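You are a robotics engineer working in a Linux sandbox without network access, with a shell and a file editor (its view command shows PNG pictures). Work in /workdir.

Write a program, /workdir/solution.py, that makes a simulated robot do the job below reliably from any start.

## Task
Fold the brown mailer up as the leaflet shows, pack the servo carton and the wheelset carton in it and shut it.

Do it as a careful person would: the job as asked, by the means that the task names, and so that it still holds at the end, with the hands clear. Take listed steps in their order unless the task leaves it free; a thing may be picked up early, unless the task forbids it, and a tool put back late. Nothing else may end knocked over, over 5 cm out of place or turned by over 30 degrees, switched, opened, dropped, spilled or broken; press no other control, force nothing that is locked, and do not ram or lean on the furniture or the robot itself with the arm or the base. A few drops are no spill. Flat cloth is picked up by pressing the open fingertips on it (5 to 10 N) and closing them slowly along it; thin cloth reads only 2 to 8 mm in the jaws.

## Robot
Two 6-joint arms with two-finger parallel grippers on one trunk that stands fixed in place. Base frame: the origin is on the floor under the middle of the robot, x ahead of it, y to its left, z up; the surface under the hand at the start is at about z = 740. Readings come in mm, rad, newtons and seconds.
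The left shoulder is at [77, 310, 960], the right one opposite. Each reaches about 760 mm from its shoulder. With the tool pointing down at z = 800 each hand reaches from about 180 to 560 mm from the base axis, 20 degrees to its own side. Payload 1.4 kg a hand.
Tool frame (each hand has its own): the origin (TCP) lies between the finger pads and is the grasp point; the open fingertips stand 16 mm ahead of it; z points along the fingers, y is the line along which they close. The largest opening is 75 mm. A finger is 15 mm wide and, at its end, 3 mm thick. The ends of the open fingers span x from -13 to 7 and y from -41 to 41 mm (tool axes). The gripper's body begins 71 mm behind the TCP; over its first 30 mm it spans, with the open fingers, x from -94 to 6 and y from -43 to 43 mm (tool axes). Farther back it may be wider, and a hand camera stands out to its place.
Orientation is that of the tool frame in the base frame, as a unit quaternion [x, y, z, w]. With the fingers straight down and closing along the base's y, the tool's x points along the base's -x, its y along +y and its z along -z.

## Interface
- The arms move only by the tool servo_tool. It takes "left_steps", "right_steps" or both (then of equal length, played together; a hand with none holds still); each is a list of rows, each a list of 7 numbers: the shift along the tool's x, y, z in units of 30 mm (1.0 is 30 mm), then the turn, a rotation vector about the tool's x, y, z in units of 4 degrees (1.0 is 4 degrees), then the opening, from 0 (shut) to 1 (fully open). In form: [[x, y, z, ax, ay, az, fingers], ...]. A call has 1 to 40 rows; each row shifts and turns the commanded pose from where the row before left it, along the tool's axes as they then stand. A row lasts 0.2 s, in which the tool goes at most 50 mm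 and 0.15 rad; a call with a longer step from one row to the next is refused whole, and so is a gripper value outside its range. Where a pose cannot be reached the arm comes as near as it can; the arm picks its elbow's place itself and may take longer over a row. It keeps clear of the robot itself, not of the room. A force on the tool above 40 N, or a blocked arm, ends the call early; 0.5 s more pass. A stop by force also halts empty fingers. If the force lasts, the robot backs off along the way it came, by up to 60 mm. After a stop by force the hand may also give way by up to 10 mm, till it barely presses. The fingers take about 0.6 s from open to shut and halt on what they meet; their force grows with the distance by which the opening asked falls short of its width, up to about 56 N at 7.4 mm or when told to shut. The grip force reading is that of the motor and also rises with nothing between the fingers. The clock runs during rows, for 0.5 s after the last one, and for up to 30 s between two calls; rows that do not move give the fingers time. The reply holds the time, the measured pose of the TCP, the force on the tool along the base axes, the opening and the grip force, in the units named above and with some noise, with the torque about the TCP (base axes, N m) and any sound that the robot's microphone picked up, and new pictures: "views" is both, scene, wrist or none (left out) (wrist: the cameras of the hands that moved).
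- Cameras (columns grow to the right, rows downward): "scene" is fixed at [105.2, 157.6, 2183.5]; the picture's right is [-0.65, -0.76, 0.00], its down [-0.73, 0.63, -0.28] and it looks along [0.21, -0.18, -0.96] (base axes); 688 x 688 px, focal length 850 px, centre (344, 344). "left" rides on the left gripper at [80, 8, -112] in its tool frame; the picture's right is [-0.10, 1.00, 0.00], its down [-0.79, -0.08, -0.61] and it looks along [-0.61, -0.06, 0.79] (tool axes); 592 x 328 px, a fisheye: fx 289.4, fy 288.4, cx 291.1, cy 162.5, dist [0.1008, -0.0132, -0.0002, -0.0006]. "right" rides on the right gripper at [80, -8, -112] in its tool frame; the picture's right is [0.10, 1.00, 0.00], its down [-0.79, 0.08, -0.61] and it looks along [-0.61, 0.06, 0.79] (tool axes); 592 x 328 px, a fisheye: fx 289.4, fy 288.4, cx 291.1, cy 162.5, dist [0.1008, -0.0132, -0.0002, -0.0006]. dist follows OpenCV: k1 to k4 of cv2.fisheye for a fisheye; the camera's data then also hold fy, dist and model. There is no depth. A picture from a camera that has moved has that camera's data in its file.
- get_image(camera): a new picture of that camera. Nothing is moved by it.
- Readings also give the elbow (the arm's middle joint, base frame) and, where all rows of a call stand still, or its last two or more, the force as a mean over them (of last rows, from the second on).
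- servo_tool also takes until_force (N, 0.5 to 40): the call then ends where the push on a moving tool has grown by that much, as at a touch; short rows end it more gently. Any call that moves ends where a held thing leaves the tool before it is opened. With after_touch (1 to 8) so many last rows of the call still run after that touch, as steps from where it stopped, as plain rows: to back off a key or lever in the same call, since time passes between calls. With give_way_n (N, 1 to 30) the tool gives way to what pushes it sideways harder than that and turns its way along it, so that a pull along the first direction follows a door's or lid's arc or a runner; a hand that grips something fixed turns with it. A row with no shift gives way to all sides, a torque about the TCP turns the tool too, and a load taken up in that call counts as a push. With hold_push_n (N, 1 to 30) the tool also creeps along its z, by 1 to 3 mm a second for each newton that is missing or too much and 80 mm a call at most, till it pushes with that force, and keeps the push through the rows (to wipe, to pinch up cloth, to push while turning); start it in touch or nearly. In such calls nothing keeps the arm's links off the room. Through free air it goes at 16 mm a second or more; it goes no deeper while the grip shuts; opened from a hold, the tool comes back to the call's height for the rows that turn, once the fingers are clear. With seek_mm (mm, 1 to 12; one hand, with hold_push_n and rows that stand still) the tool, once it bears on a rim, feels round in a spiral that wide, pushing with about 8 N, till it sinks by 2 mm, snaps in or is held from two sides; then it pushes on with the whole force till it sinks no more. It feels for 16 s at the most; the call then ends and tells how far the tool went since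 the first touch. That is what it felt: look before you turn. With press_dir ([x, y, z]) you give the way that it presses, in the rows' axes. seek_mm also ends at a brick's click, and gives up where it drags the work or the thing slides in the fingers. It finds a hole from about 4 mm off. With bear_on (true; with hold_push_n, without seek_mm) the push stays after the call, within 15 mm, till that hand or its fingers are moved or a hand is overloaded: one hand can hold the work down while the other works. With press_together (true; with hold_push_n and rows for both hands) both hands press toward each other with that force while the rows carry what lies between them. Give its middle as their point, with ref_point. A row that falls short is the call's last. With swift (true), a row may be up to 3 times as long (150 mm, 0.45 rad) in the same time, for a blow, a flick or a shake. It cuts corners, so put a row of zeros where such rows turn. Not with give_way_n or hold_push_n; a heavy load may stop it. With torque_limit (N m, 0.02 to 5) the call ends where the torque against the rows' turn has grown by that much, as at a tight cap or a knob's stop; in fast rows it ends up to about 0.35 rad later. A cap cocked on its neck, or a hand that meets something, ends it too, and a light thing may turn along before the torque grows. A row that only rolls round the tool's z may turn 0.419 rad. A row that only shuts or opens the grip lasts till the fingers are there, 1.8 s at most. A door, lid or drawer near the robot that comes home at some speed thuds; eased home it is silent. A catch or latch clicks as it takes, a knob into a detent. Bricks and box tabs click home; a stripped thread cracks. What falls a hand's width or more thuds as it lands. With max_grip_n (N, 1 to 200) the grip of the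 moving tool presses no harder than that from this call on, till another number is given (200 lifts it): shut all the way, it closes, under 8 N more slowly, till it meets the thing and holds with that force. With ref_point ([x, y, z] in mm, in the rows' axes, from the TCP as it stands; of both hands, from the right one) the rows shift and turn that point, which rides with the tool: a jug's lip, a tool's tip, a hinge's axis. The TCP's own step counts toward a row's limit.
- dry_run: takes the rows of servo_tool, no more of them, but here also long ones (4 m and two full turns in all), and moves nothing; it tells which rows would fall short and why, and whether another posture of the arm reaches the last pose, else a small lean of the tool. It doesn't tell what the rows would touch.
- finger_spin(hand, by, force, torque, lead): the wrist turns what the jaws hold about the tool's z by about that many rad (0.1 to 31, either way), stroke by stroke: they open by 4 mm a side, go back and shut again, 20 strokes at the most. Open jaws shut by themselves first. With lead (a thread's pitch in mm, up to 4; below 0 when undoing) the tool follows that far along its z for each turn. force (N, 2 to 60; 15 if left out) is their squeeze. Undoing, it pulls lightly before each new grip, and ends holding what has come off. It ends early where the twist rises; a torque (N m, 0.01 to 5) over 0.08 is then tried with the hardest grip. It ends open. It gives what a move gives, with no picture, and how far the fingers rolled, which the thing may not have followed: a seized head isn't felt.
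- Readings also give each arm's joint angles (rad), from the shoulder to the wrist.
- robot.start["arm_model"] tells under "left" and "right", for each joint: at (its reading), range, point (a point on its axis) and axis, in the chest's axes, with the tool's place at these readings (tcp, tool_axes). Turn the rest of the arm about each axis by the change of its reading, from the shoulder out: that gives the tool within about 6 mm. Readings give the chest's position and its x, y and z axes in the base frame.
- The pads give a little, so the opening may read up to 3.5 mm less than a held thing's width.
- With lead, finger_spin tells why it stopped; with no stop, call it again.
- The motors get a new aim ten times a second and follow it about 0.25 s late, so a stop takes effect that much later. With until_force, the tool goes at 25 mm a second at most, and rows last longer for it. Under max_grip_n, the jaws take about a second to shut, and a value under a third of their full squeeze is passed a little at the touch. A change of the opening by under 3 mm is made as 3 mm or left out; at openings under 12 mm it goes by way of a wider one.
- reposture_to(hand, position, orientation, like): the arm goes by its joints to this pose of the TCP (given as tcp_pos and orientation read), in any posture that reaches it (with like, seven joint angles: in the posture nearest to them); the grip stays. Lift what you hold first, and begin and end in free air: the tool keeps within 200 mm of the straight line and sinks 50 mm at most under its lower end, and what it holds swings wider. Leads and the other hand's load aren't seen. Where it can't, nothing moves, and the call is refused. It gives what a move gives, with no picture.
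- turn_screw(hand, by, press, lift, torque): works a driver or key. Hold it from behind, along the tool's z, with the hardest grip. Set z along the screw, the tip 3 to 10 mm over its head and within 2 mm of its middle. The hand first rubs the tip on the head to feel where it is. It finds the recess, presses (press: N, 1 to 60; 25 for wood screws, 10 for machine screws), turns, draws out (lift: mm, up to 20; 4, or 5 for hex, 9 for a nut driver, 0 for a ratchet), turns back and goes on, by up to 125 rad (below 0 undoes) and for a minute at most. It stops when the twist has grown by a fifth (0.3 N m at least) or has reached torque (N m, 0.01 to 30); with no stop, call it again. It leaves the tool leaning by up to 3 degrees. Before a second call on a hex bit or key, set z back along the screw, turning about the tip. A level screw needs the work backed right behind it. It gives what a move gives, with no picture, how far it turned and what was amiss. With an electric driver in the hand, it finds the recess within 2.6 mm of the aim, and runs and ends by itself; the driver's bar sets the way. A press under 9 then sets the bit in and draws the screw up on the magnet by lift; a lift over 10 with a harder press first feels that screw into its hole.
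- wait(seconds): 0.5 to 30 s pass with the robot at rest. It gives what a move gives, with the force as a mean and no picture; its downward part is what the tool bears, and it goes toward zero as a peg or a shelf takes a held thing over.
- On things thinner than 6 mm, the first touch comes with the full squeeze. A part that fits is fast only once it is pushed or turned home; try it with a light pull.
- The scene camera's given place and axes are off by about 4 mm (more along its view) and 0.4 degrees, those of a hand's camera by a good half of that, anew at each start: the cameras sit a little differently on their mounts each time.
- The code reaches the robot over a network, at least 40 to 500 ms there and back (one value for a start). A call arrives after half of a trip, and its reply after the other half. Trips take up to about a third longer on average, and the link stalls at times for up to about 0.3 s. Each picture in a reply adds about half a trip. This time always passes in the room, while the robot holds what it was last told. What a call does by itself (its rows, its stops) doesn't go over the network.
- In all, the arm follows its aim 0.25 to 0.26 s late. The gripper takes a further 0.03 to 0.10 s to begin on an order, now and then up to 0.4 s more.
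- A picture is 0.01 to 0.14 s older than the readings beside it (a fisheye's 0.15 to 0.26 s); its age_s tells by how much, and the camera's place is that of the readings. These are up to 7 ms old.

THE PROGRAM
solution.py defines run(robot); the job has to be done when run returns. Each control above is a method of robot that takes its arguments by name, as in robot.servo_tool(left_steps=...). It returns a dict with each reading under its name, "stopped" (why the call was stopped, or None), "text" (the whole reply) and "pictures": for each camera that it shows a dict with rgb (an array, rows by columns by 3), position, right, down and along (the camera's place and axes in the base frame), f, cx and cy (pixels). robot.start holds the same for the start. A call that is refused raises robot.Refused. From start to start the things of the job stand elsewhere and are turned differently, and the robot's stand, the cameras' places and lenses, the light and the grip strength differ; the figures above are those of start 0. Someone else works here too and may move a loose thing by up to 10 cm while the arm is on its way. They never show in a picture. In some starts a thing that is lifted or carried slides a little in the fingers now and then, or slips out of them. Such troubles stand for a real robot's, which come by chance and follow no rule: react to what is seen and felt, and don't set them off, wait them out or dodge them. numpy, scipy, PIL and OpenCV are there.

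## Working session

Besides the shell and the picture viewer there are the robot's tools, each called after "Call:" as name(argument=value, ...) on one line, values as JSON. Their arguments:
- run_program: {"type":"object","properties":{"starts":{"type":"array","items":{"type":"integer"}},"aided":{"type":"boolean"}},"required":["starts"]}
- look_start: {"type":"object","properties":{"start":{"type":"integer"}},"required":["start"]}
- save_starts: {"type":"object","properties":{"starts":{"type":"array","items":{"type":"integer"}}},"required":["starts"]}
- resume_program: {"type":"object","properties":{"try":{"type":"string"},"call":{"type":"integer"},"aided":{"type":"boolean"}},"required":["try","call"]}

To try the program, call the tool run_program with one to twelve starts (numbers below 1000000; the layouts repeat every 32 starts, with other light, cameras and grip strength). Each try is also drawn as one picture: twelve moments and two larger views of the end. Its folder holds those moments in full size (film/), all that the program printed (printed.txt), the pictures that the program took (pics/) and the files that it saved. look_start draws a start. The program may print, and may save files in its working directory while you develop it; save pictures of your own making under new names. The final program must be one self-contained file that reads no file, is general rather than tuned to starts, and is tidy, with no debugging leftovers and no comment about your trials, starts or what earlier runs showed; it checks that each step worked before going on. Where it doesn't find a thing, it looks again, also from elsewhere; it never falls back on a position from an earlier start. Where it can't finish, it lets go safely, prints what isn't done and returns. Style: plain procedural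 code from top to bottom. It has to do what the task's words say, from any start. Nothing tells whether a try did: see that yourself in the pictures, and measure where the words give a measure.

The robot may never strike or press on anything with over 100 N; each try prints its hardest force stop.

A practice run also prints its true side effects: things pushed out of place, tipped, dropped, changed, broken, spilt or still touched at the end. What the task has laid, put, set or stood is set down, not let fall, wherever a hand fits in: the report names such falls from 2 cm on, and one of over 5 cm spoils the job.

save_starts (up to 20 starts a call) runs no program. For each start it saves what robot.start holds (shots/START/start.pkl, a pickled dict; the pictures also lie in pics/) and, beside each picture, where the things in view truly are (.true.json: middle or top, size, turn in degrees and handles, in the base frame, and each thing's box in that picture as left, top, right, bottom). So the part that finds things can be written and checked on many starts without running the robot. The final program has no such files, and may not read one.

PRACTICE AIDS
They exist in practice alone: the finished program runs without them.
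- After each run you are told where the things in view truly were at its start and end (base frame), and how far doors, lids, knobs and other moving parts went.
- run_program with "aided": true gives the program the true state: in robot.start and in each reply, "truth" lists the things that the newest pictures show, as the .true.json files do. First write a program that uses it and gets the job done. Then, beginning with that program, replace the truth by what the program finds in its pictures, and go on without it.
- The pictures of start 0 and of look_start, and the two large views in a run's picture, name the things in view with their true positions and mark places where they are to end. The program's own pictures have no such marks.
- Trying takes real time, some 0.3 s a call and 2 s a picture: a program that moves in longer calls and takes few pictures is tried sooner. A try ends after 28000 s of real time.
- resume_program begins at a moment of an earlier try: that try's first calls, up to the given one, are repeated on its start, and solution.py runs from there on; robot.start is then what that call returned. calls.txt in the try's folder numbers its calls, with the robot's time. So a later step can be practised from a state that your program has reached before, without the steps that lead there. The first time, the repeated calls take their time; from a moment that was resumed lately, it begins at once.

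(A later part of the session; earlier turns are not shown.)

View /workdir/v/a.png

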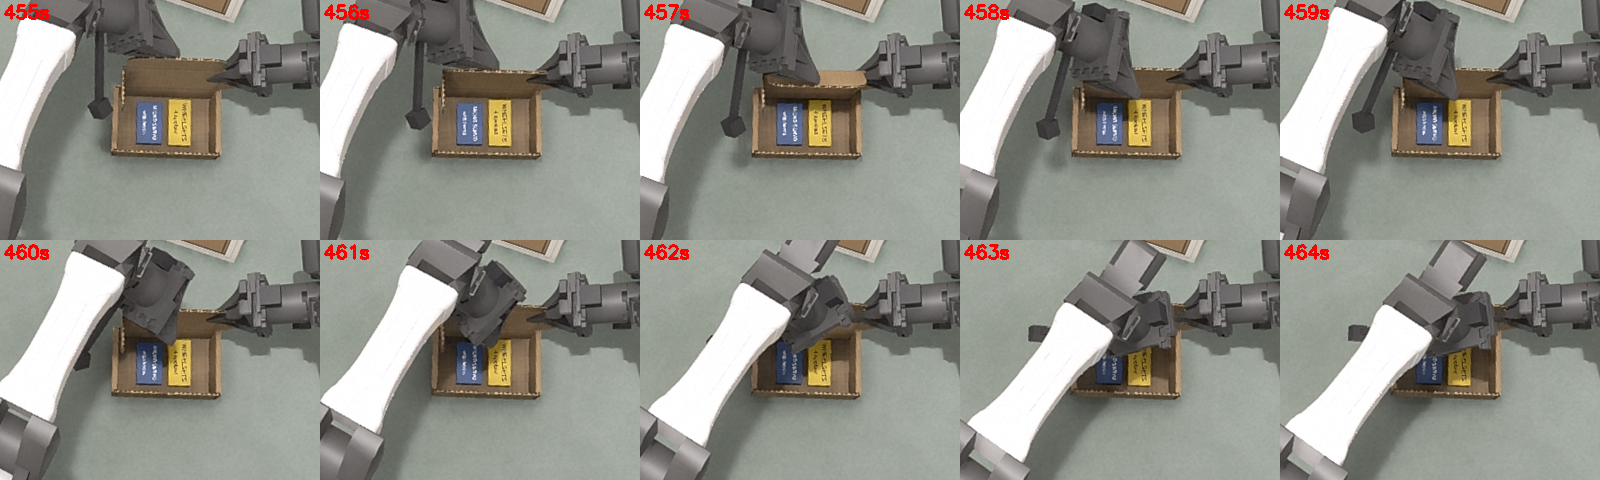

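```bash
cd /workdir && cp steps.py steps057.py && cp core.py core057.py && cp sight.py sight057.py && cat core.py
```

```text
import re

import cv2
import numpy as np
from scipy.ndimage import map_coordinates
from scipy.spatial.transform import Rotation
from dev import say

# ---------------------------------------------------------------- geometry

TABLE = 740.0
SIDE = {'left': 1, 'right': -1}
OTHER = {'left': 'right', 'right': 'left'}
DOWN = np.diag([-1.0, 1.0, -1.0])
EYE = np.eye(3)


def vec(*values):
    return np.array(values, float)


def turn(v):
    """Rotation matrix of a rotation vector."""
    return cv2.Rodrigues(np.asarray(v, float))[0]


def unturn(R):
    """Rotation vector of a rotation matrix."""
    return Rotation.from_matrix(R).as_rotvec()


def rx(degrees):
    return turn([np.radians(degrees), 0, 0])


def ry(degrees):
    return turn([0, np.radians(degrees), 0])


def rz(degrees):
    return turn([0, 0, np.radians(degrees)])


def wrap(degrees, period=360):
    return (degrees + period / 2) % period - period / 2


# ---------------------------------------------------------------- arm model

JOINTS = [0, 1, 3, 4, 5, 6]
FRICTION = vec(5.5, 22, 14.5, 11, 11.5, 10) / 1000   # rad that a joint trails its aim
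STIFFNESS = vec(80, 80, 80, 10, 10, 10)             # N m / rad
BACKLASH = vec(2.5, 1, 0, 1, 1, 1.5) / 1000
LEAST_BEND = .56                                    # rad; a straighter elbow could snap through
TIP = vec(0, 0, 16)
# joint zeros (6), shift and tilt of the arm's foot (5), shift and turn of its camera (6)
SPREAD = np.r_[.008, .02, .02, .04, .04, .05, 2, 2, 2, .003, .003, 2, 2, 2, .003, .003, .003]

ARM = {}
STATE = {}


def set_up(robot):
    """Takes over the arms' models and their present posture."""
    STATE.clear()
    STATE.update(robot=robot, reply=robot.start, views=[], heard=[], latched=False, folds={}, loose={}, scene_fix=np.zeros(6))
    for hand in SIDE:
        model = robot.start['arm_model'][hand]
        chest = vec(0, 0, round(robot.start['chest position'][2]))
        axes = np.array(model['axis'])[JOINTS]
        q = np.array(model['at'])[JOINTS]
        ARM[hand] = arm = dict(
            at=q, limits=np.array(model['range'])[JOINTS], points=np.array(model['point'])[JOINTS] + chest,
            axes=axes / np.linalg.norm(axes, axis=1)[:, None], tcp=model['tcp'] + chest,
            tool=Rotation.from_matrix(np.transpose(model['tool_axes'])).as_matrix(),
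            errors=np.zeros(len(SPREAD)), goal=q, aim=q, sense=np.zeros(6), trim=np.zeros(6), grip=1.0,
            push=np.zeros(3), bearing=TIP, lost=False)
        p, R = nominal_pose(hand, q)
        place, axes = camera_of(robot.start['pictures'][hand])
        arm['camera'] = R.T @ (place - p), R.T @ axes


def nominal_pose(hand, q, jacobian=False):
    """Pose of the TCP as the robot reckons it from its joints."""
    arm = ARM[hand]
    R, p, axes, points = EYE, np.zeros(3), [], []
    for axis, point, angle in zip(arm['axes'], arm['points'], q - arm['at']):
        axes.append(R @ axis)
        points.append(R @ point + p)
        R = R @ turn(axis * angle)
        p = points[-1] - R @ point
    tcp = R @ arm['tcp'] + p
    if jacobian:
        return tcp, R @ arm['tool'], np.array(axes), np.array(points)
    return tcp, R @ arm['tool']


def true_pose(hand, q, errors=None):
    """Place of the fingertips' middle and the tool's axes, with the arm's measured errors."""
    e = ARM[hand]['errors'] if errors is None else errors
    p, R = nominal_pose(hand, q + e[:6])
    foot, tilt = ARM[hand]['points'][0], turn([e[9], e[10], 0])
    return foot + e[6:9] + tilt @ (p + R @ TIP - foot), tilt @ R


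def true_camera(hand, q, errors=None):
    e = ARM[hand]['errors'] if errors is None else errors
    p, R = true_pose(hand, q, e)
    place, axes = ARM[hand]['camera']
    return p + R @ (place - TIP + e[11:14]), R @ turn(e[14:17]) @ axes


def solve_joints(hand, p, R, q=None, rounds=60):
    """Joints that bring the fingertips to a pose, and how far they miss it; the place counts most."""
    arm = ARM[hand]
    if q is None:
        foot = arm['points'][0]
        q = vec(arm['axes'][0, 2] * np.arctan2(p[1] - foot[1], p[0] - foot[0]), .6, 1.5, .6, np.pi / 2, 0)
    low, high = arm['limits'][:, 0] + .04, arm['limits'][:, 1] - .04
    low[2] = LEAST_BEND
    weight = vec(1, 1, 1, 60, 60, 60)
    for _ in range(rounds):
        now, axes_now = true_pose(hand, q)
        miss = np.r_[p - now, unturn(R @ axes_now.T)] * weight
        if np.linalg.norm(miss) < .03:
            break
        _, _, axes, points = nominal_pose(hand, q + arm['errors'][:6], True)
        J = np.vstack([np.cross(axes, now - points).T, axes.T]) * weight[:, None]
        step = np.linalg.solve(J.T @ J + 9 * np.eye(6), J.T @ miss)
        J = J * ~((q <= low) & (step < 0) | (q >= high) & (step > 0))
        step = np.linalg.solve(J.T @ J + 9 * np.eye(6), J.T @ miss)
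        if np.abs(step).max() < 1e-4:
            break
        q = np.clip(q + step * min(1, .4 / np.abs(step).max()), low, high)
    return q, np.linalg.norm(miss)


def joints(hand, reply=None):
    """The joints' readings, less the gears' play."""
    reply = reply or STATE['reply']
    return np.array(reply[hand + '_joint angles'])[JOINTS] - BACKLASH * ARM[hand]['sense']


def tip(hand):
    return true_pose(hand, joints(hand))[0]


def goal(hand):
    return true_pose(hand, ARM[hand]['goal'])


# ---------------------------------------------------------------- motion

def trace(hand, waypoints, speed=120):
    """Goals, one a row, along straight lines through (place, axes[, opening[, push]]) waypoints."""
    arm, path = ARM[hand], []
    q, grip0, push0 = arm['goal'], arm['grip'], arm['push']
    p0, R0 = goal(hand)
    for p1, R1, *more in waypoints:
        grip1 = more[0] if more else grip0
        push1 = np.array(more[1], float) if more[1:] else np.zeros(3)
        w = unturn(R1 @ R0.T)
        way = max(np.linalg.norm(p1 - p0), 5 * np.linalg.norm(push1 - push0), 15 * abs(grip1 - grip0))
        n = int(np.ceil(max(way * 5 / speed, np.linalg.norm(w) / min(.11, speed / 700), 1)))
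        for k in np.arange(1, n + 1) / n:
            q, miss = solve_joints(hand, p0 + (p1 - p0) * k, turn(w * k) @ R0, q)
            STATE['miss'] = max(STATE.get('miss', 0), miss)
            path.append((q, grip0 + (grip1 - grip0) * k, push0 + (push1 - push0) * k))
        p0, R0, grip0, push0 = p1, R1, grip1, push1
    return path


def swing(hand, p, R, grip=None):
    """Goals, one a row, straight through joint space to a pose."""
    q0, (q1, miss) = ARM[hand]['goal'], solve_joints(hand, p, R)
    STATE['miss'] = max(STATE.get('miss', 0), miss)
    n = int(np.abs((q1 - q0) / vec(.07, .07, .08, .11, .11, .13)).max()) + 1
    return [(q0 + (q1 - q0) * k / n, ARM[hand]['grip'] if grip is None else grip, np.zeros(3)) for k in range(1, n + 1)]


def stay(hand):
    return [(ARM[hand]['goal'], ARM[hand]['grip'], ARM[hand]['push'])]


def rows_for(hand, path):
    """Turns goals into rows, leading each joint by what its friction and the push make it trail."""
    arm, rows = ARM[hand], []
    for q, grip, push in path:
        arm['sense'] = np.clip(arm['sense'] + (q - arm['goal']) / .002, -1, 1)
        arm['trim'] = arm['trim'] * np.exp(-np.abs(q - arm['goal']) / .1)
        p, R, axes, points = nominal_pose(hand, q, True)
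        bend = np.cross(axes, p + R @ arm['bearing'] - points) @ push / 1000 / STIFFNESS
        aim = q + arm['sense'] * (FRICTION * .9 + BACKLASH) + arm['trim'] + bend
        aim = np.clip(aim, arm['limits'][:, 0] + .005, arm['limits'][:, 1] - .005)
        for n in range(1, 30):
            poses = [nominal_pose(hand, arm['aim'] + (aim - arm['aim']) * k / n) for k in range(n + 1)]
            steps = [np.r_[a[1].T @ (b[0] - a[0]) / 30, np.degrees(unturn(a[1].T @ b[1])) / 4, np.clip(grip, 0, 1)]
                     for a, b in zip(poses, poses[1:])]
            if all(np.linalg.norm(s[:3]) < 1.62 and np.linalg.norm(s[3:6]) < 2.1 for s in steps):
                break
        rows.append([s.tolist() for s in steps])
        arm.update(goal=q, aim=aim, grip=grip, push=push)
    return rows


def play(paths, rest=1, **options):
    """Runs the hands' paths together."""
    count = max(len(path) for path in paths.values())
    groups = {hand: rows_for(hand, path + (count - len(path)) * path[-1:]) for hand, path in paths.items()}
    rows, goals = {hand: [] for hand in paths}, []
    for k in range(count):
        longest = max(len(group[k]) for group in groups.values())
        goals += [k] * longest
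        for hand, group in groups.items():
            rows[hand] += group[k] + [[0.0] * 6 + group[k][0][6:]] * (longest - len(group[k]))
    for hand in rows:
        rows[hand] += [[0.0] * 6 + rows[hand][-1][6:]] * rest
    for k in range(0, len(rows[hand]), 40):
        steps = {hand + '_steps': r[k:k + 40] for hand, r in rows.items()}
        reply = STATE['reply'] = STATE['robot'].servo_tool(**steps, **options)
        STATE['heard'] += re.findall('heard: (.*)', reply['text'])
        for hand in re.findall('(left|right) hand out of reach', reply['text']):
            ARM[hand]['lost'] = True
        if reply['stopped']:
            take_over(paths)
            row = re.search(r'row (\d+).*left the tool', reply['stopped'])
            if row:
                done = goals[min(k + int(row[1]), len(goals) - 1)]
                return play({hand: path[done:] or path[-1:] for hand, path in paths.items()}, rest, **options)
            break
    return reply


def take_over(moving):
    """After a stop both arms aim where they stand; a hand that was pinning something takes its push up again."""
    for hand, arm in ARM.items():
        arm.update(aim=np.array(STATE['reply'][hand + '_joint angles'])[JOINTS], lost=False)
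        if hand in moving:
            arm.update(goal=arm['aim'], trim=np.zeros(6), push=np.zeros(3))
    for hand, arm in ARM.items():
        if arm['push'].any():
            play({hand: stay(hand)})


def move(hand, *waypoints, speed=120, **options):
    return play({hand: trace(hand, waypoints, speed)}, **options)


def regain(hand):
    """Sends an arm that has strayed from its aim there by its joints, in free air."""
    arm = ARM[hand]
    if arm['lost'] or np.linalg.norm(tip(hand) - goal(hand)[0]) > 30:
        say('regain', hand, arm['lost'], tip(hand) - goal(hand)[0])
        p, R = nominal_pose(hand, arm['aim'])
        try:
            STATE['reply'] = STATE['robot'].reposture_to(hand=hand, position=p.tolist(), like=np.insert(arm['aim'], 2, 0).tolist(),
                                                         orientation=Rotation.from_matrix(R).as_quat().tolist())
            arm['lost'] = False
        except STATE['robot'].Refused:
            settle(hand)
        say('regained', tip(hand) - goal(hand)[0])


def settle(*hands, within=1.0, tries=3):
    """Corrects what the joints still miss of their goals, in free air."""
    for _ in range(tries):
        off = [hand for hand in hands if np.linalg.norm(tip(hand) - goal(hand)[0]) > within]
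        if not off:
            return
        for hand in off:
            arm = ARM[hand]
            miss = arm['goal'] - joints(hand)
            moving = np.abs(miss) > vec(1.1, 1.1, 1.5, 2.5, 2.5, 6) / 1000
            onward = np.sign(miss) * arm['sense'] > .5
            arm['trim'] = np.clip(arm['trim'] + miss * moving * np.where(onward, 1, .7), -.03, .03)
            arm['sense'] = np.where(moving, np.sign(miss), arm['sense'])
        play({hand: stay(hand) for hand in off})


# ---------------------------------------------------------------- cameras

def camera_of(picture):
    axes = np.transpose([picture['right'], picture['down'], picture['along']])
    return np.array(picture['position'], float), Rotation.from_matrix(axes).as_matrix()


def project(picture, camera, points):
    X = (points - camera[0]) @ camera[1]
    if 'dist' not in picture:
        return vec(picture['cx'], picture['cy']) + picture['f'] * X[..., :2] / X[..., 2:]
    r = np.hypot(X[..., :1], X[..., 1:2]) + 1e-9
    t = np.minimum(np.arctan2(r, X[..., 2:]), 1.6)
    bent = t * np.polyval(np.r_[picture['dist'][::-1], 1], t * t)
    return vec(picture['cx'], picture['cy']) + vec(picture['f'], picture['fy']) * X[..., :2] * bent / r


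def colours(picture):
    """Redness, blueness and brightness, as logarithms."""
    f = picture['rgb'].astype('f4') + 3
    layers = np.log(f[..., 0] / f[..., 1]), np.log(f[..., 2] / f[..., 1]), np.log(f.mean(-1))
    return [cv2.GaussianBlur(layer, (0, 0), .7) for layer in layers]


def arc(x, y, radius, start, end, count):
    return [(x + radius * np.cos(a), y + radius * np.sin(a)) for a in np.radians(np.linspace(start, end, count))]


def mirrored(half):
    """Outline (along, across) from its right half, given as (across, along)."""
    return np.array([(u, -v) for v, u in half] + [(u, v) for v, u in half[::-1]], float)


# The mailer's frame: x from the middle of its base to the lid, y to the left.
OUTLINE = mirrored(arc(0, -119.2, 11, 90, 0, 5) + [
    (85, -119.2), (85, -117.5), (110, -116), (135.4, -101), (135.4, -60), (132, -56), (153.5, -55.6),
    (153.5, -51.6), (160, -51.6), (223.8, -48.7), (223.8, -38), (226, -36), (226, -21), (223.8, -19),
    (223.8, 19), (226, 21), (226, 36), (223.8, 38), (223.8, 48.7), (160, 51.6), (153.5, 51.6), (153.5, 55.6),
    (132, 56), (135.4, 60), (135.4, 101), (110, 116), (85, 117.5), (78, 121), (91, 124), (105.7, 133),
    (121, 148.5), (133.6, 166.5), (133.6, 198.3), (77.5, 218.3), (77.5, 224), (72.8, 224)] + arc(52.8, 263.4, 20, 0, 90, 5))


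def both_sides(name, parent, hinge, outline):
    """A panel of the left side, from (along, across) corners, and its mirror image."""
    return {f'{hand} {name}': (parent.format(hand), vec(0, s * hinge, 1.5), vec(0, s, 0), np.array(outline[::s]) * [1, s])
            for hand, s in SIDE.items()}


def across(parent, hinge, outline):
    """A panel whose crease runs from left to right, from the (across, along) corners of its right half."""
    return parent, vec(hinge, 0, 1.5), vec(np.sign(hinge), 0, 0), mirrored(outline)


# Each panel: what it hangs on, a point of that crease, the way it points when flat, and its outline.
PANELS = {
    'base': (None, None, None, mirrored([(88, -54), (88, 54)])),
    'front wall': across('base', -54, arc(0, -119.2, 11, 90, 0, 4) + [(85, -119.2), (85, -54)]),
    'back wall': across('base', 54, [(85, 54), (85, 119)]),
    'lid': across('back wall', 119, [(77, 119), (77, 223.5)]),
    'tuck flap': across('lid', 223.5, [(72.8, 223.5)] + arc(52.8, 263.4, 20, 0, 90, 4)),
    **both_sides('front ear', 'front wall', 85, [(-117.5, 85), (-57, 85), (-60, 135.4), (-101, 135.4), (-116, 110)]),
    **both_sides('back ear', 'back wall', 85, [(57, 85), (117.5, 85), (116, 110), (101, 135.4), (60, 135.4)]),
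    **both_sides('outer wall', 'base', 88, [(-55.5, 88), (55.5, 88), (55.5, 153.3), (-55.5, 153.3)]),
    **both_sides('wall top', '{} outer wall', 153.3, [(-51.6, 153.3), (51.6, 153.3), (51.6, 160), (-51.6, 160)]),
    **both_sides('inner wall', '{} wall top', 160, [(-51.6, 160), (51.6, 160), (48.7, 224.4), (-48.7, 224.4)]),
    **both_sides('lid wing', 'lid', 77, [(121, 77), (218.3, 77), (198.3, 133.6), (166.5, 133.6), (148.5, 121), (133, 105.7),
                                         (124, 91)])}


def fold_up(folds):
    """For each panel, the turn and shift that take it from the flat blank to these crease angles."""
    placed = {'base': (EYE, np.zeros(3))}
    for name, (parent, hinge, outward, _) in list(PANELS.items())[1:]:
        R0, t0 = placed[parent]
        R = turn(vec(outward[1], -outward[0], 0) * np.radians(folds.get(name, 0)))
        placed[name] = R0 @ R, R0 @ (hinge - R @ hinge) + t0
    return placed


def edge_samples(polygon, step=4.0, gap=2.5):
    """Points along a polygon's sides and the outward normals there."""
    points, normals = [], []
    for a, b in zip(polygon, np.roll(polygon, -1, 0)):
        length = np.linalg.norm(b - a)
        if length >= 7:
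            t = (b - a) / length
            for s in np.linspace(gap, length - gap, max(int(length / step), 1)):
                points.append([*(a + t * s), 2.5])
                normals.append([t[1], -t[0], 0])
    return np.array(points), np.array(normals)


RIM, RIM_NORMAL = edge_samples(OUTLINE)


def find_edges(layers, uv, normal, reach):
    """Along each normal, the offset in pixels at which card gives way to table, and whether it does."""
    s = np.arange(-reach - 4, reach + 4.01, .5)
    at = uv[:, None] + normal[:, None] * s[None, :, None]
    red, light = (map_coordinates(layers[k], [at[..., 1], at[..., 0]], order=1, cval=np.nan) for k in (0, 2))
    drop = cv2.filter2D(np.nan_to_num(red), -1, np.r_[np.ones(6), 0, -np.ones(6)][None])
    best = drop[:, 8:-8].argmax(1) + 8
    window = np.arange(len(uv))[:, None], best[:, None] + np.arange(-7, 8)
    red_near, light_near = red[window], light[window]
    inner, outer = red_near[:, :3].mean(1), red_near[:, -3:].mean(1)
    share = np.clip((red_near[:, 2:-2] - outer[:, None]) / (inner - outer + 1e-6)[:, None], -.2, 1.2)
    found = (np.isfinite(red).all(1) & (inner - outer > .15)
             & (np.abs(light_near[:, :3].mean(1) - light_near[:, -3:].mean(1)) < .6))
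    return np.where(found, s[best] + (share.sum(1) - 5.5) / 2, 0), found


def shifted(camera, change):
    """A camera pose after a shift and a turn about the frame's origin."""
    R = turn(change[3:])
    return R @ camera[0] + change[:3], R @ camera[1]


def fit_camera(picture, camera, reaches):
    """The camera's pose in the flat blank's frame, its information matrix and the count of fitting points."""
    layers = colours(picture)
    stiff = np.diag([1e-3] * 3 + [50] * 3)
    for reach in reaches:
        uv = project(picture, camera, RIM)
        along = project(picture, camera, RIM + np.cross([0, 0, 1], RIM_NORMAL)) - uv
        normal = along[:, ::-1] * [1, -1] / (np.linalg.norm(along, axis=1)[:, None] + 1e-9)
        normal *= np.sign(((project(picture, camera, RIM + RIM_NORMAL) - uv) * normal).sum(1))[:, None]
        offset, found = find_edges(layers, uv, normal, reach)
        J = np.stack([((project(picture, shifted(camera, d), RIM) - uv) * normal).sum(1) / d.sum()
                      for d in np.diag([.1] * 3 + [1e-3] * 3)], 1)
        change = np.zeros(6)
        for scale in reach / vec(1, 2, 3, 4, 5, 5):
            weight = found / (1 + ((offset - J @ change) / scale) ** 2) ** 2
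            information = J.T @ (J * weight[:, None])
            change = np.linalg.solve(information + stiff, J.T @ (weight * offset))
        camera = shifted(camera, change)
    return camera, information, int((found & (np.abs(offset - J @ change) < 1.5)).sum())


def frame(pose):
    """Origin and axes of a thing that lies on the table at (x, y, degrees)."""
    return vec(pose[0], pose[1], TABLE), rz(pose[2])


def seen_from(pose, camera):
    origin, axes = frame(pose)
    return axes.T @ (camera[0] - origin), axes.T @ camera[1]


def scene_camera(picture, fix=None):
    fix = STATE['scene_fix'] if fix is None else fix
    place, axes = camera_of(picture)
    return place + fix[:3], turn(fix[3:]) @ axes


def add_view(name, picture, pose):
    """Keeps a picture of the flat blank for the calibration, if the outline fits in it."""
    q = None if name == 'scene' else joints(name)
    camera = scene_camera(picture) if q is None else true_camera(name, q)
    reaches = (12, 8, 4, 3, 3) if q is None else (40, 30, 25, 15, 8, 4, 3, 3)
    camera, information, count = fit_camera(picture, seen_from(pose, camera), reaches)
    if count > 110:
        spread = np.linalg.inv(information + 1e-6 * np.eye(6)) + np.diag([.5] * 3 + [.002] * 3) ** 2
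        STATE['views'].append(dict(name=name, q=q, picture=picture if q is None else None, camera=camera,
                                   root=np.linalg.cholesky(np.linalg.inv(spread)).T))
    return count


def calibrate(pose):
    """Fits the arms' errors, the scene camera's and the blank's pose to all views; gives the pose."""
    n = len(SPREAD)
    spread = np.r_[SPREAD, SPREAD, 4, 4, 8, .007, .007, .007, 100, 100, 30]
    centre = np.r_[np.zeros(2 * n + 6), pose]
    x = np.r_[ARM['left']['errors'], ARM['right']['errors'], STATE['scene_fix'], pose]
    own = {'left': np.arange(n), 'right': n + np.arange(n), 'scene': 2 * n + np.arange(6)}

    def misfit(view, values):
        errors, pose = values[:-3], values[-3:]
        camera = scene_camera(view['picture'], errors) if view['q'] is None else true_camera(view['name'], view['q'], errors)
        place, axes = seen_from(pose, camera)
        R = axes @ view['camera'][1].T
        return view['root'] @ np.r_[place - R @ view['camera'][0], unturn(R)]

    for step in range(6):
        H, g = np.eye(len(x)), (centre - x) / spread
        for view in STATE['views']:
            used = np.r_[own[view['name']], 2 * n + 6 + np.arange(3)]
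            r = misfit(view, x[used])
            J = np.stack([(misfit(view, x[used] + d) - r) * 1e3 for d in np.diag(spread[used] / 1e3)], 1)
            view['misfit'] = np.linalg.norm(r)
            weight = 1 / (1 + (view['misfit'] / 5) ** 2) if step > 1 else 1
            H[np.ix_(used, used)] += weight * J.T @ J
            g[used] -= weight * J.T @ r
        x = x + spread * np.linalg.solve(H, g)
    ARM['left']['errors'], ARM['right']['errors'], STATE['scene_fix'] = x[:n], x[n:2 * n], x[2 * n:2 * n + 6]
    return x[-3:]


SLABS = {name: np.array([(*corner, z) for corner in panel[3] for z in (0, 3)]) for name, panel in PANELS.items()}
```

```bash
cd /workdir && cat sight.py && cat dev.py && cat setrun.sh && cat solution.py
```

```text
from core import *
from scipy.optimize import least_squares

# ---------------------------------------------------------------- finding things

CARTONS = {'servo carton': vec(72, 44, 20), 'wheelset carton': vec(80, 38, 19)}


def snap(*names):
    """New pictures, each with its camera's true pose and its colours less the table's."""
    return [as_view(name, STATE['robot'].get_image(camera=name)['pictures'][name]) for name in names]


def as_view(name, picture):
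    camera = scene_camera(picture) if name == 'scene' else true_camera(name, joints(name))
    tones = np.dstack(colours(picture))
    X, Y = np.mgrid[340:700:8, -460:460:8]
    uv = project(picture, camera, np.dstack([X, Y, X * 0 + TABLE]).reshape(-1, 3)).astype(int)
    uv = uv[((uv >= 0) & (uv < tones.shape[1::-1])).all(1)]
    samples = np.vstack([tones[uv[:, 1], uv[:, 0]], tones[0, :1]])
    samples = samples[samples[:, 2] >= np.median(samples[:, 2]) - .7]
    table = np.median(samples[samples[:, 0] <= np.percentile(samples[:, 0], 50)], 0)
    return dict(picture=picture, camera=camera, tones=tones - table.astype('f4'))


def top_view(view, step):
    """A view's tones on the table's plane; rows run along x from 100, columns along y from -700."""
    X, Y = np.mgrid[100:860:step, -700:700:step]
    uv = project(view['picture'], view['camera'], np.dstack([X, Y, X * 0 + TABLE])).astype('f4')
    return cv2.remap(view['tones'], uv[..., 0], uv[..., 1], cv2.INTER_LINEAR, borderValue=(9, 9, 9)).transpose(2, 0, 1)


def on_table(view, points):
    """Where the camera's rays through these points meet the table."""
    eye = view['camera'][0]
    return eye[:2] + (points - eye)[..., :2] * (eye[2] - TABLE) / np.maximum(eye[2] - points[..., 2:], 10)


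def find_table_edge(view):
    """The x of the table's near edge."""
    red, blue, light = top_view(view, 2)[:, :150, 150:550]
    table = (np.abs(red) < .07) & (np.abs(blue) < .1) & (np.abs(light + .3) < .55)
    return 100 + 2 * (np.argmax((table[6:] & table[4:-2] & ~table[1:-5] & ~table[:-6]).sum(1)) + 3.0)


def carton_patches(view, name):
    """Outlines, on the table's plane, of the patches that have a carton's colour."""
    red, blue, light = top_view(view, 1.5)
    tint = np.minimum(blue - red, 2.5 * blue) if name == 'servo carton' else np.minimum(-1.25 * blue - 1.5 * red, -blue)
    mask = tint > np.where(light > .08, .1, .2)
    mask = cv2.morphologyEx(mask.astype('u1'), cv2.MORPH_CLOSE, np.ones((7, 7)))
    mask = cv2.morphologyEx(mask, cv2.MORPH_OPEN, np.ones((3, 3)))
    outlines = [np.float32(c[:, 0, ::-1] * 1.5 + [100, -700]) for c in cv2.findContours(mask, cv2.RETR_EXTERNAL, cv2.CHAIN_APPROX_NONE)[0]]
    return [outline for outline in outlines if 300 < cv2.contourArea(outline) < 12000]


def find_carton(name, views):
    """A carton's pose and its size as it lies, from the view that shows it best, or None."""
    rays = np.transpose(arc(0, 0, 1, 0, 345, 24))
    corners = np.array([(x, y, z) for x in (-.5, .5) for y in (-.5, .5) for z in (0, 1)])
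    best = (2.5, None)
    for view in views:
        for outline in carton_patches(view, name):
            box = cv2.boxPoints(cv2.minAreaRect(outline))
            long = max(np.diff(box[:3], axis=0), key=np.linalg.norm)
            for doubt, order in ((0, [0, 1, 2]), (1, [0, 2, 1]), (1.5, [1, 2, 0])):
                size = CARTONS[name][order]

                def misfit(pose):
                    origin, axes = frame(pose)
                    return (on_table(view, origin + corners * size @ axes.T) @ rays).max(0) - (outline @ rays).max(0)

                for spin in (0, 60, 120):
                    fit = least_squares(misfit, [*box.mean(0), np.degrees(np.arctan2(long[1], long[0])) + spin], max_nfev=12)
                    error = doubt + fit.fun.std() + max(abs(fit.fun.mean() - 1) - 2, 0)
                    if error < best[0]:
                        best = error, (fit.x, size); STATE['mean']=fit.fun.mean()
    STATE['carton_fit'] = best[0]
    return best[1]


def card_map(view, centre):
    """For each square millimetre round a place: 1 where the view shows card, -1 where table, 0 where anything else."""
    X, Y = np.mgrid[-380:380, -380:380] + np.reshape(centre, (2, 1, 1))
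    uv = project(view['picture'], view['camera'], np.dstack([X, Y, X * 0 + TABLE])).astype('f4')
    red, blue, light = cv2.remap(view['tones'], uv[..., 0], uv[..., 1], cv2.INTER_LINEAR, borderValue=(9, 9, 9)).transpose(2, 0, 1)
    known = (np.abs(blue + .9 * red) < .085 + .35 * np.clip(red, 0, 1)) & (np.abs(red - .2) < .3) & (light > -1.3)
    known &= X > STATE['edge'] + 3
    return np.float32(np.clip((red - .12) / .08, -1, 1) * known)


def silhouette(view, centre, pose, folds):
    """The mailer's shape on that map."""
    origin, axes = frame(pose)
    mask = np.zeros((760, 760), 'u1')
    for name, (R, t) in fold_up(folds).items():
        spots = on_table(view, SLABS[name] @ (axes @ R).T + origin + axes @ t) - centre + 380
        cv2.fillConvexPoly(mask, cv2.convexHull(np.int32(spots[:, ::-1] * 16)), 1, shift=4)
    return mask


def search_mailer(view, folds, angles):
    """The mailer's rough pose, wherever it lies."""
    centre = vec(430, -30)
    cards = np.pad(cv2.resize(card_map(view, centre), (152, 152), interpolation=cv2.INTER_AREA), 52)
    best = (-np.inf, None)
    for angle in angles:
        shape = cv2.resize(np.float32(silhouette(view, centre, (*centre, angle), folds)), (152, 152), interpolation=cv2.INTER_AREA)
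        pattern = 2 * shape - cv2.dilate(shape, np.ones((7, 7)))
        _, score, _, (column, row) = cv2.minMaxLoc(cv2.matchTemplate(cards, pattern, cv2.TM_CCORR))
        if score > best[0]:
            best = score, vec(*(centre + 5 * vec(row - 52, column - 52)), wrap(angle))
    return best[1]


def fit_mailer(view, pose, folds, loose):
    """The pose and the loose creases' angles that explain a view best, with their cost and the area left unexplained."""
    centre = np.round(pose[:2])
    cards = card_map(view, centre)
    start = np.r_[pose, [folds.get(name, 0) for name in loose]]
    spread = np.r_[8, 8, 4, list(loose.values())]

    def cost(x):
        mask = silhouette(view, centre, x[:3], {**folds, **dict(zip(loose, x[3:]))})
        return 25 * (((x - start) / spread) ** 2).sum() - cv2.mean(cards, mask)[0] * cv2.countNonZero(mask)

    x, least = start, cost(start)
    for step in np.geomspace(1.6, .04, 9):
        for _ in range(6):
            before = x
            for change in [*np.diag(spread * step), None]:
                change = x - before if change is None else change
                for trial in (x + change, x - change):
                    value = cost(trial)
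                    if value < least - 1e-6:
                        x, least = trial, value
                        break
            if x is before:
                break
    folds = {**folds, **dict(zip(loose, x[3:]))}
    mask = silhouette(view, centre, x[:3], folds)
    near = cv2.dilate(mask, np.ones((61, 61)))
    wrong = np.uint8(np.where(mask, cards < -.5, near & (cards > .5)))
    STATE['dbg'] = cards, mask
    return dict(pose=x[:3], folds=folds, cost=least, wrong=cv2.countNonZero(cv2.erode(wrong, np.ones((5, 5)))))
import pickle, os, json, time, copy, cv2, numpy as np
np.set_printoptions(precision=1,suppress=True,linewidth=220)
_f=None
def say(*a):
    global _f
    if _f is None: _f=open('notes.txt','w')
    print(*[round(float(x),1) if isinstance(x,(float,np.floating)) else x for x in a],file=_f,flush=True)
def pack(r):
    r=dict(r)
    if r.get('pictures'): r['pictures']={k:{**p,'rgb':cv2.imencode('.png',p['rgb'])[1]} for k,p in r['pictures'].items()}
    return r
def unpack(r):
    r=dict(r)
    if r.get('pictures'): r['pictures']={k:{**p,'rgb':cv2.imdecode(p['rgb'],1)} for k,p in r['pictures'].items()}
    return r
def load(run):
    L=[]
    with open(f'/workdir/runs/{run}/log.pkl','rb') as f:
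        while True:
            try: L.append(pickle.load(f))
            except EOFError: return L
class Rec:
    """Logs every reply; on a resumed try, serves the first replies from the earlier try's log."""
    def __init__(s,robot,run=None,call=0):
        s.r=robot; s.Refused=getattr(robot,'Refused',Exception); s.n=0; s.truth={}; s.watch=False; s.seen={}
        s.cache=load(run)[:call+1] if run and (robot is None or robot.start['t']>0) else []
        s.f=open('log.pkl','wb')
        s.start=unpack(s.cache[0][2]) if s.cache else robot.start
        s.note('start',{},s.start)
    def note(s,name,kw,r):
        pickle.dump((name,kw,pack(r)),s.f); s.f.flush()
        s.last=r
        if r.get('pictures'): s.fresh=set()
        for x in r.get('truth') or []:
            s.truth[x['name'].replace('brown mailer ','')]=x
            if r.get('pictures'): s.fresh.add(x['name'].replace('brown mailer ',''))
    def __getattr__(s,name):
        def call(**kw):
            s.n+=1
            if s.watch and name=='servo_tool' and any(not any(v[-1][:6]) for k,v in kw.items() if 'steps' in k): kw['views']=s.watch if isinstance(s.watch,str) else 'scene'
            if s.n<len(s.cache):
                if s.cache[s.n][0]!=name: say('!! cache mismatch',s.n,name)
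                elif any(np.shape(kw[k])!=np.shape(s.cache[s.n][1].get(k)) or np.abs(np.array(kw[k])-s.cache[s.n][1][k]).max()>.02 for k in kw if 'steps' in k): say('!! cache differs',s.n)
                r=unpack(s.cache[s.n][2])
            else: r=getattr(s.r,name)(**kw)
            s.note(name,kw,r)
            if s.watch and r.get('pictures'):
                f=s.folds(); ch={n:f[n] for n in f if abs(f[n]-s.seen.get(n,f[n]))>1.0}
                s.seen={**f,**s.seen,**ch}
                if ch: say(s.n,'~',' '.join(f"{''.join(w[0] for w in n.split()).upper()}={v:.0f}" for n,v in ch.items()))
            if r.get('stopped'): say('!! stopped',s.n,r['stopped'][:110])
            known=[l for l in r.get('text','').split('\n') if l and not l.startswith(('t:','left_','right_','chest','left joints','right joints','truth','stops so far','taken')) and 'stopped in row' not in l]
            if known and known!=['taken']: say('   >>',s.n,known)
            return r
        return call
    def angles(s):
        ab=lambda n:''.join(w[0] for w in n.split()).upper() if ' ' in n else n
        return ' '.join(f"{ab(n)}={x['now']:.1f}" for n,x in sorted(s.truth.items()) if 'now' in x and n in s.fresh and abs(x['now'])>1.5)
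    def pose(s):
        m=s.truth['brown mailer']; return np.array([*m['centre'][:2],(m['yaw']+270)%360-180])
    def folds(s):
        return {n:x['now'] for n,x in s.truth.items() if 'now' in x}
def force(hand):
    """Tip force (mailer frame) from the joints' deflection, less friction; the wrist counts most."""
    import core
    arm=core.ARM[hand]; q=np.array(core.STATE['reply'][hand+'_joint angles'])[core.JOINTS]
    p,R,axes,points=core.nominal_pose(hand,q,True); J=np.cross(axes,p+R@core.TIP-points)/1000
    tau=(arm['aim']-q-arm['sense']*core.FRICTION)*core.STIFFNESS; w=1/(core.FRICTION*core.STIFFNESS)
    F=np.linalg.lstsq(J*w[:,None],tau*w,rcond=None)[0]
    return core.frame(core.STATE['pose'])[1].T@F*np.array([1,core.SIDE[hand],1])
#!/bin/bash
# setrun.sh [run call [function to stop at]] : writes the dev wrapper
if [ -n "$1" ]; then A="robot,'$1',$2"; else A="robot"; fi
cat > /workdir/solution.py <<G
import sys; sys.path.insert(0,'/workdir')
import steps
from dev import Rec
class End(Exception): pass
def end(*a,**k): raise End()
def run(robot):
    if '$3': setattr(steps,'$3',end)
    try: steps.run(Rec($A) if hasattr(robot,'dry_run') else robot)
    except End: pass
G
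import sys; sys.path.insert(0,'/workdir')
import steps
from dev import Rec
class End(Exception): pass
def end(*a,**k): raise End()
def run(robot):
    if '': setattr(steps,'',end)
    try: steps.run(Rec(robot) if hasattr(robot,'dry_run') else robot)
    except End: pass
```

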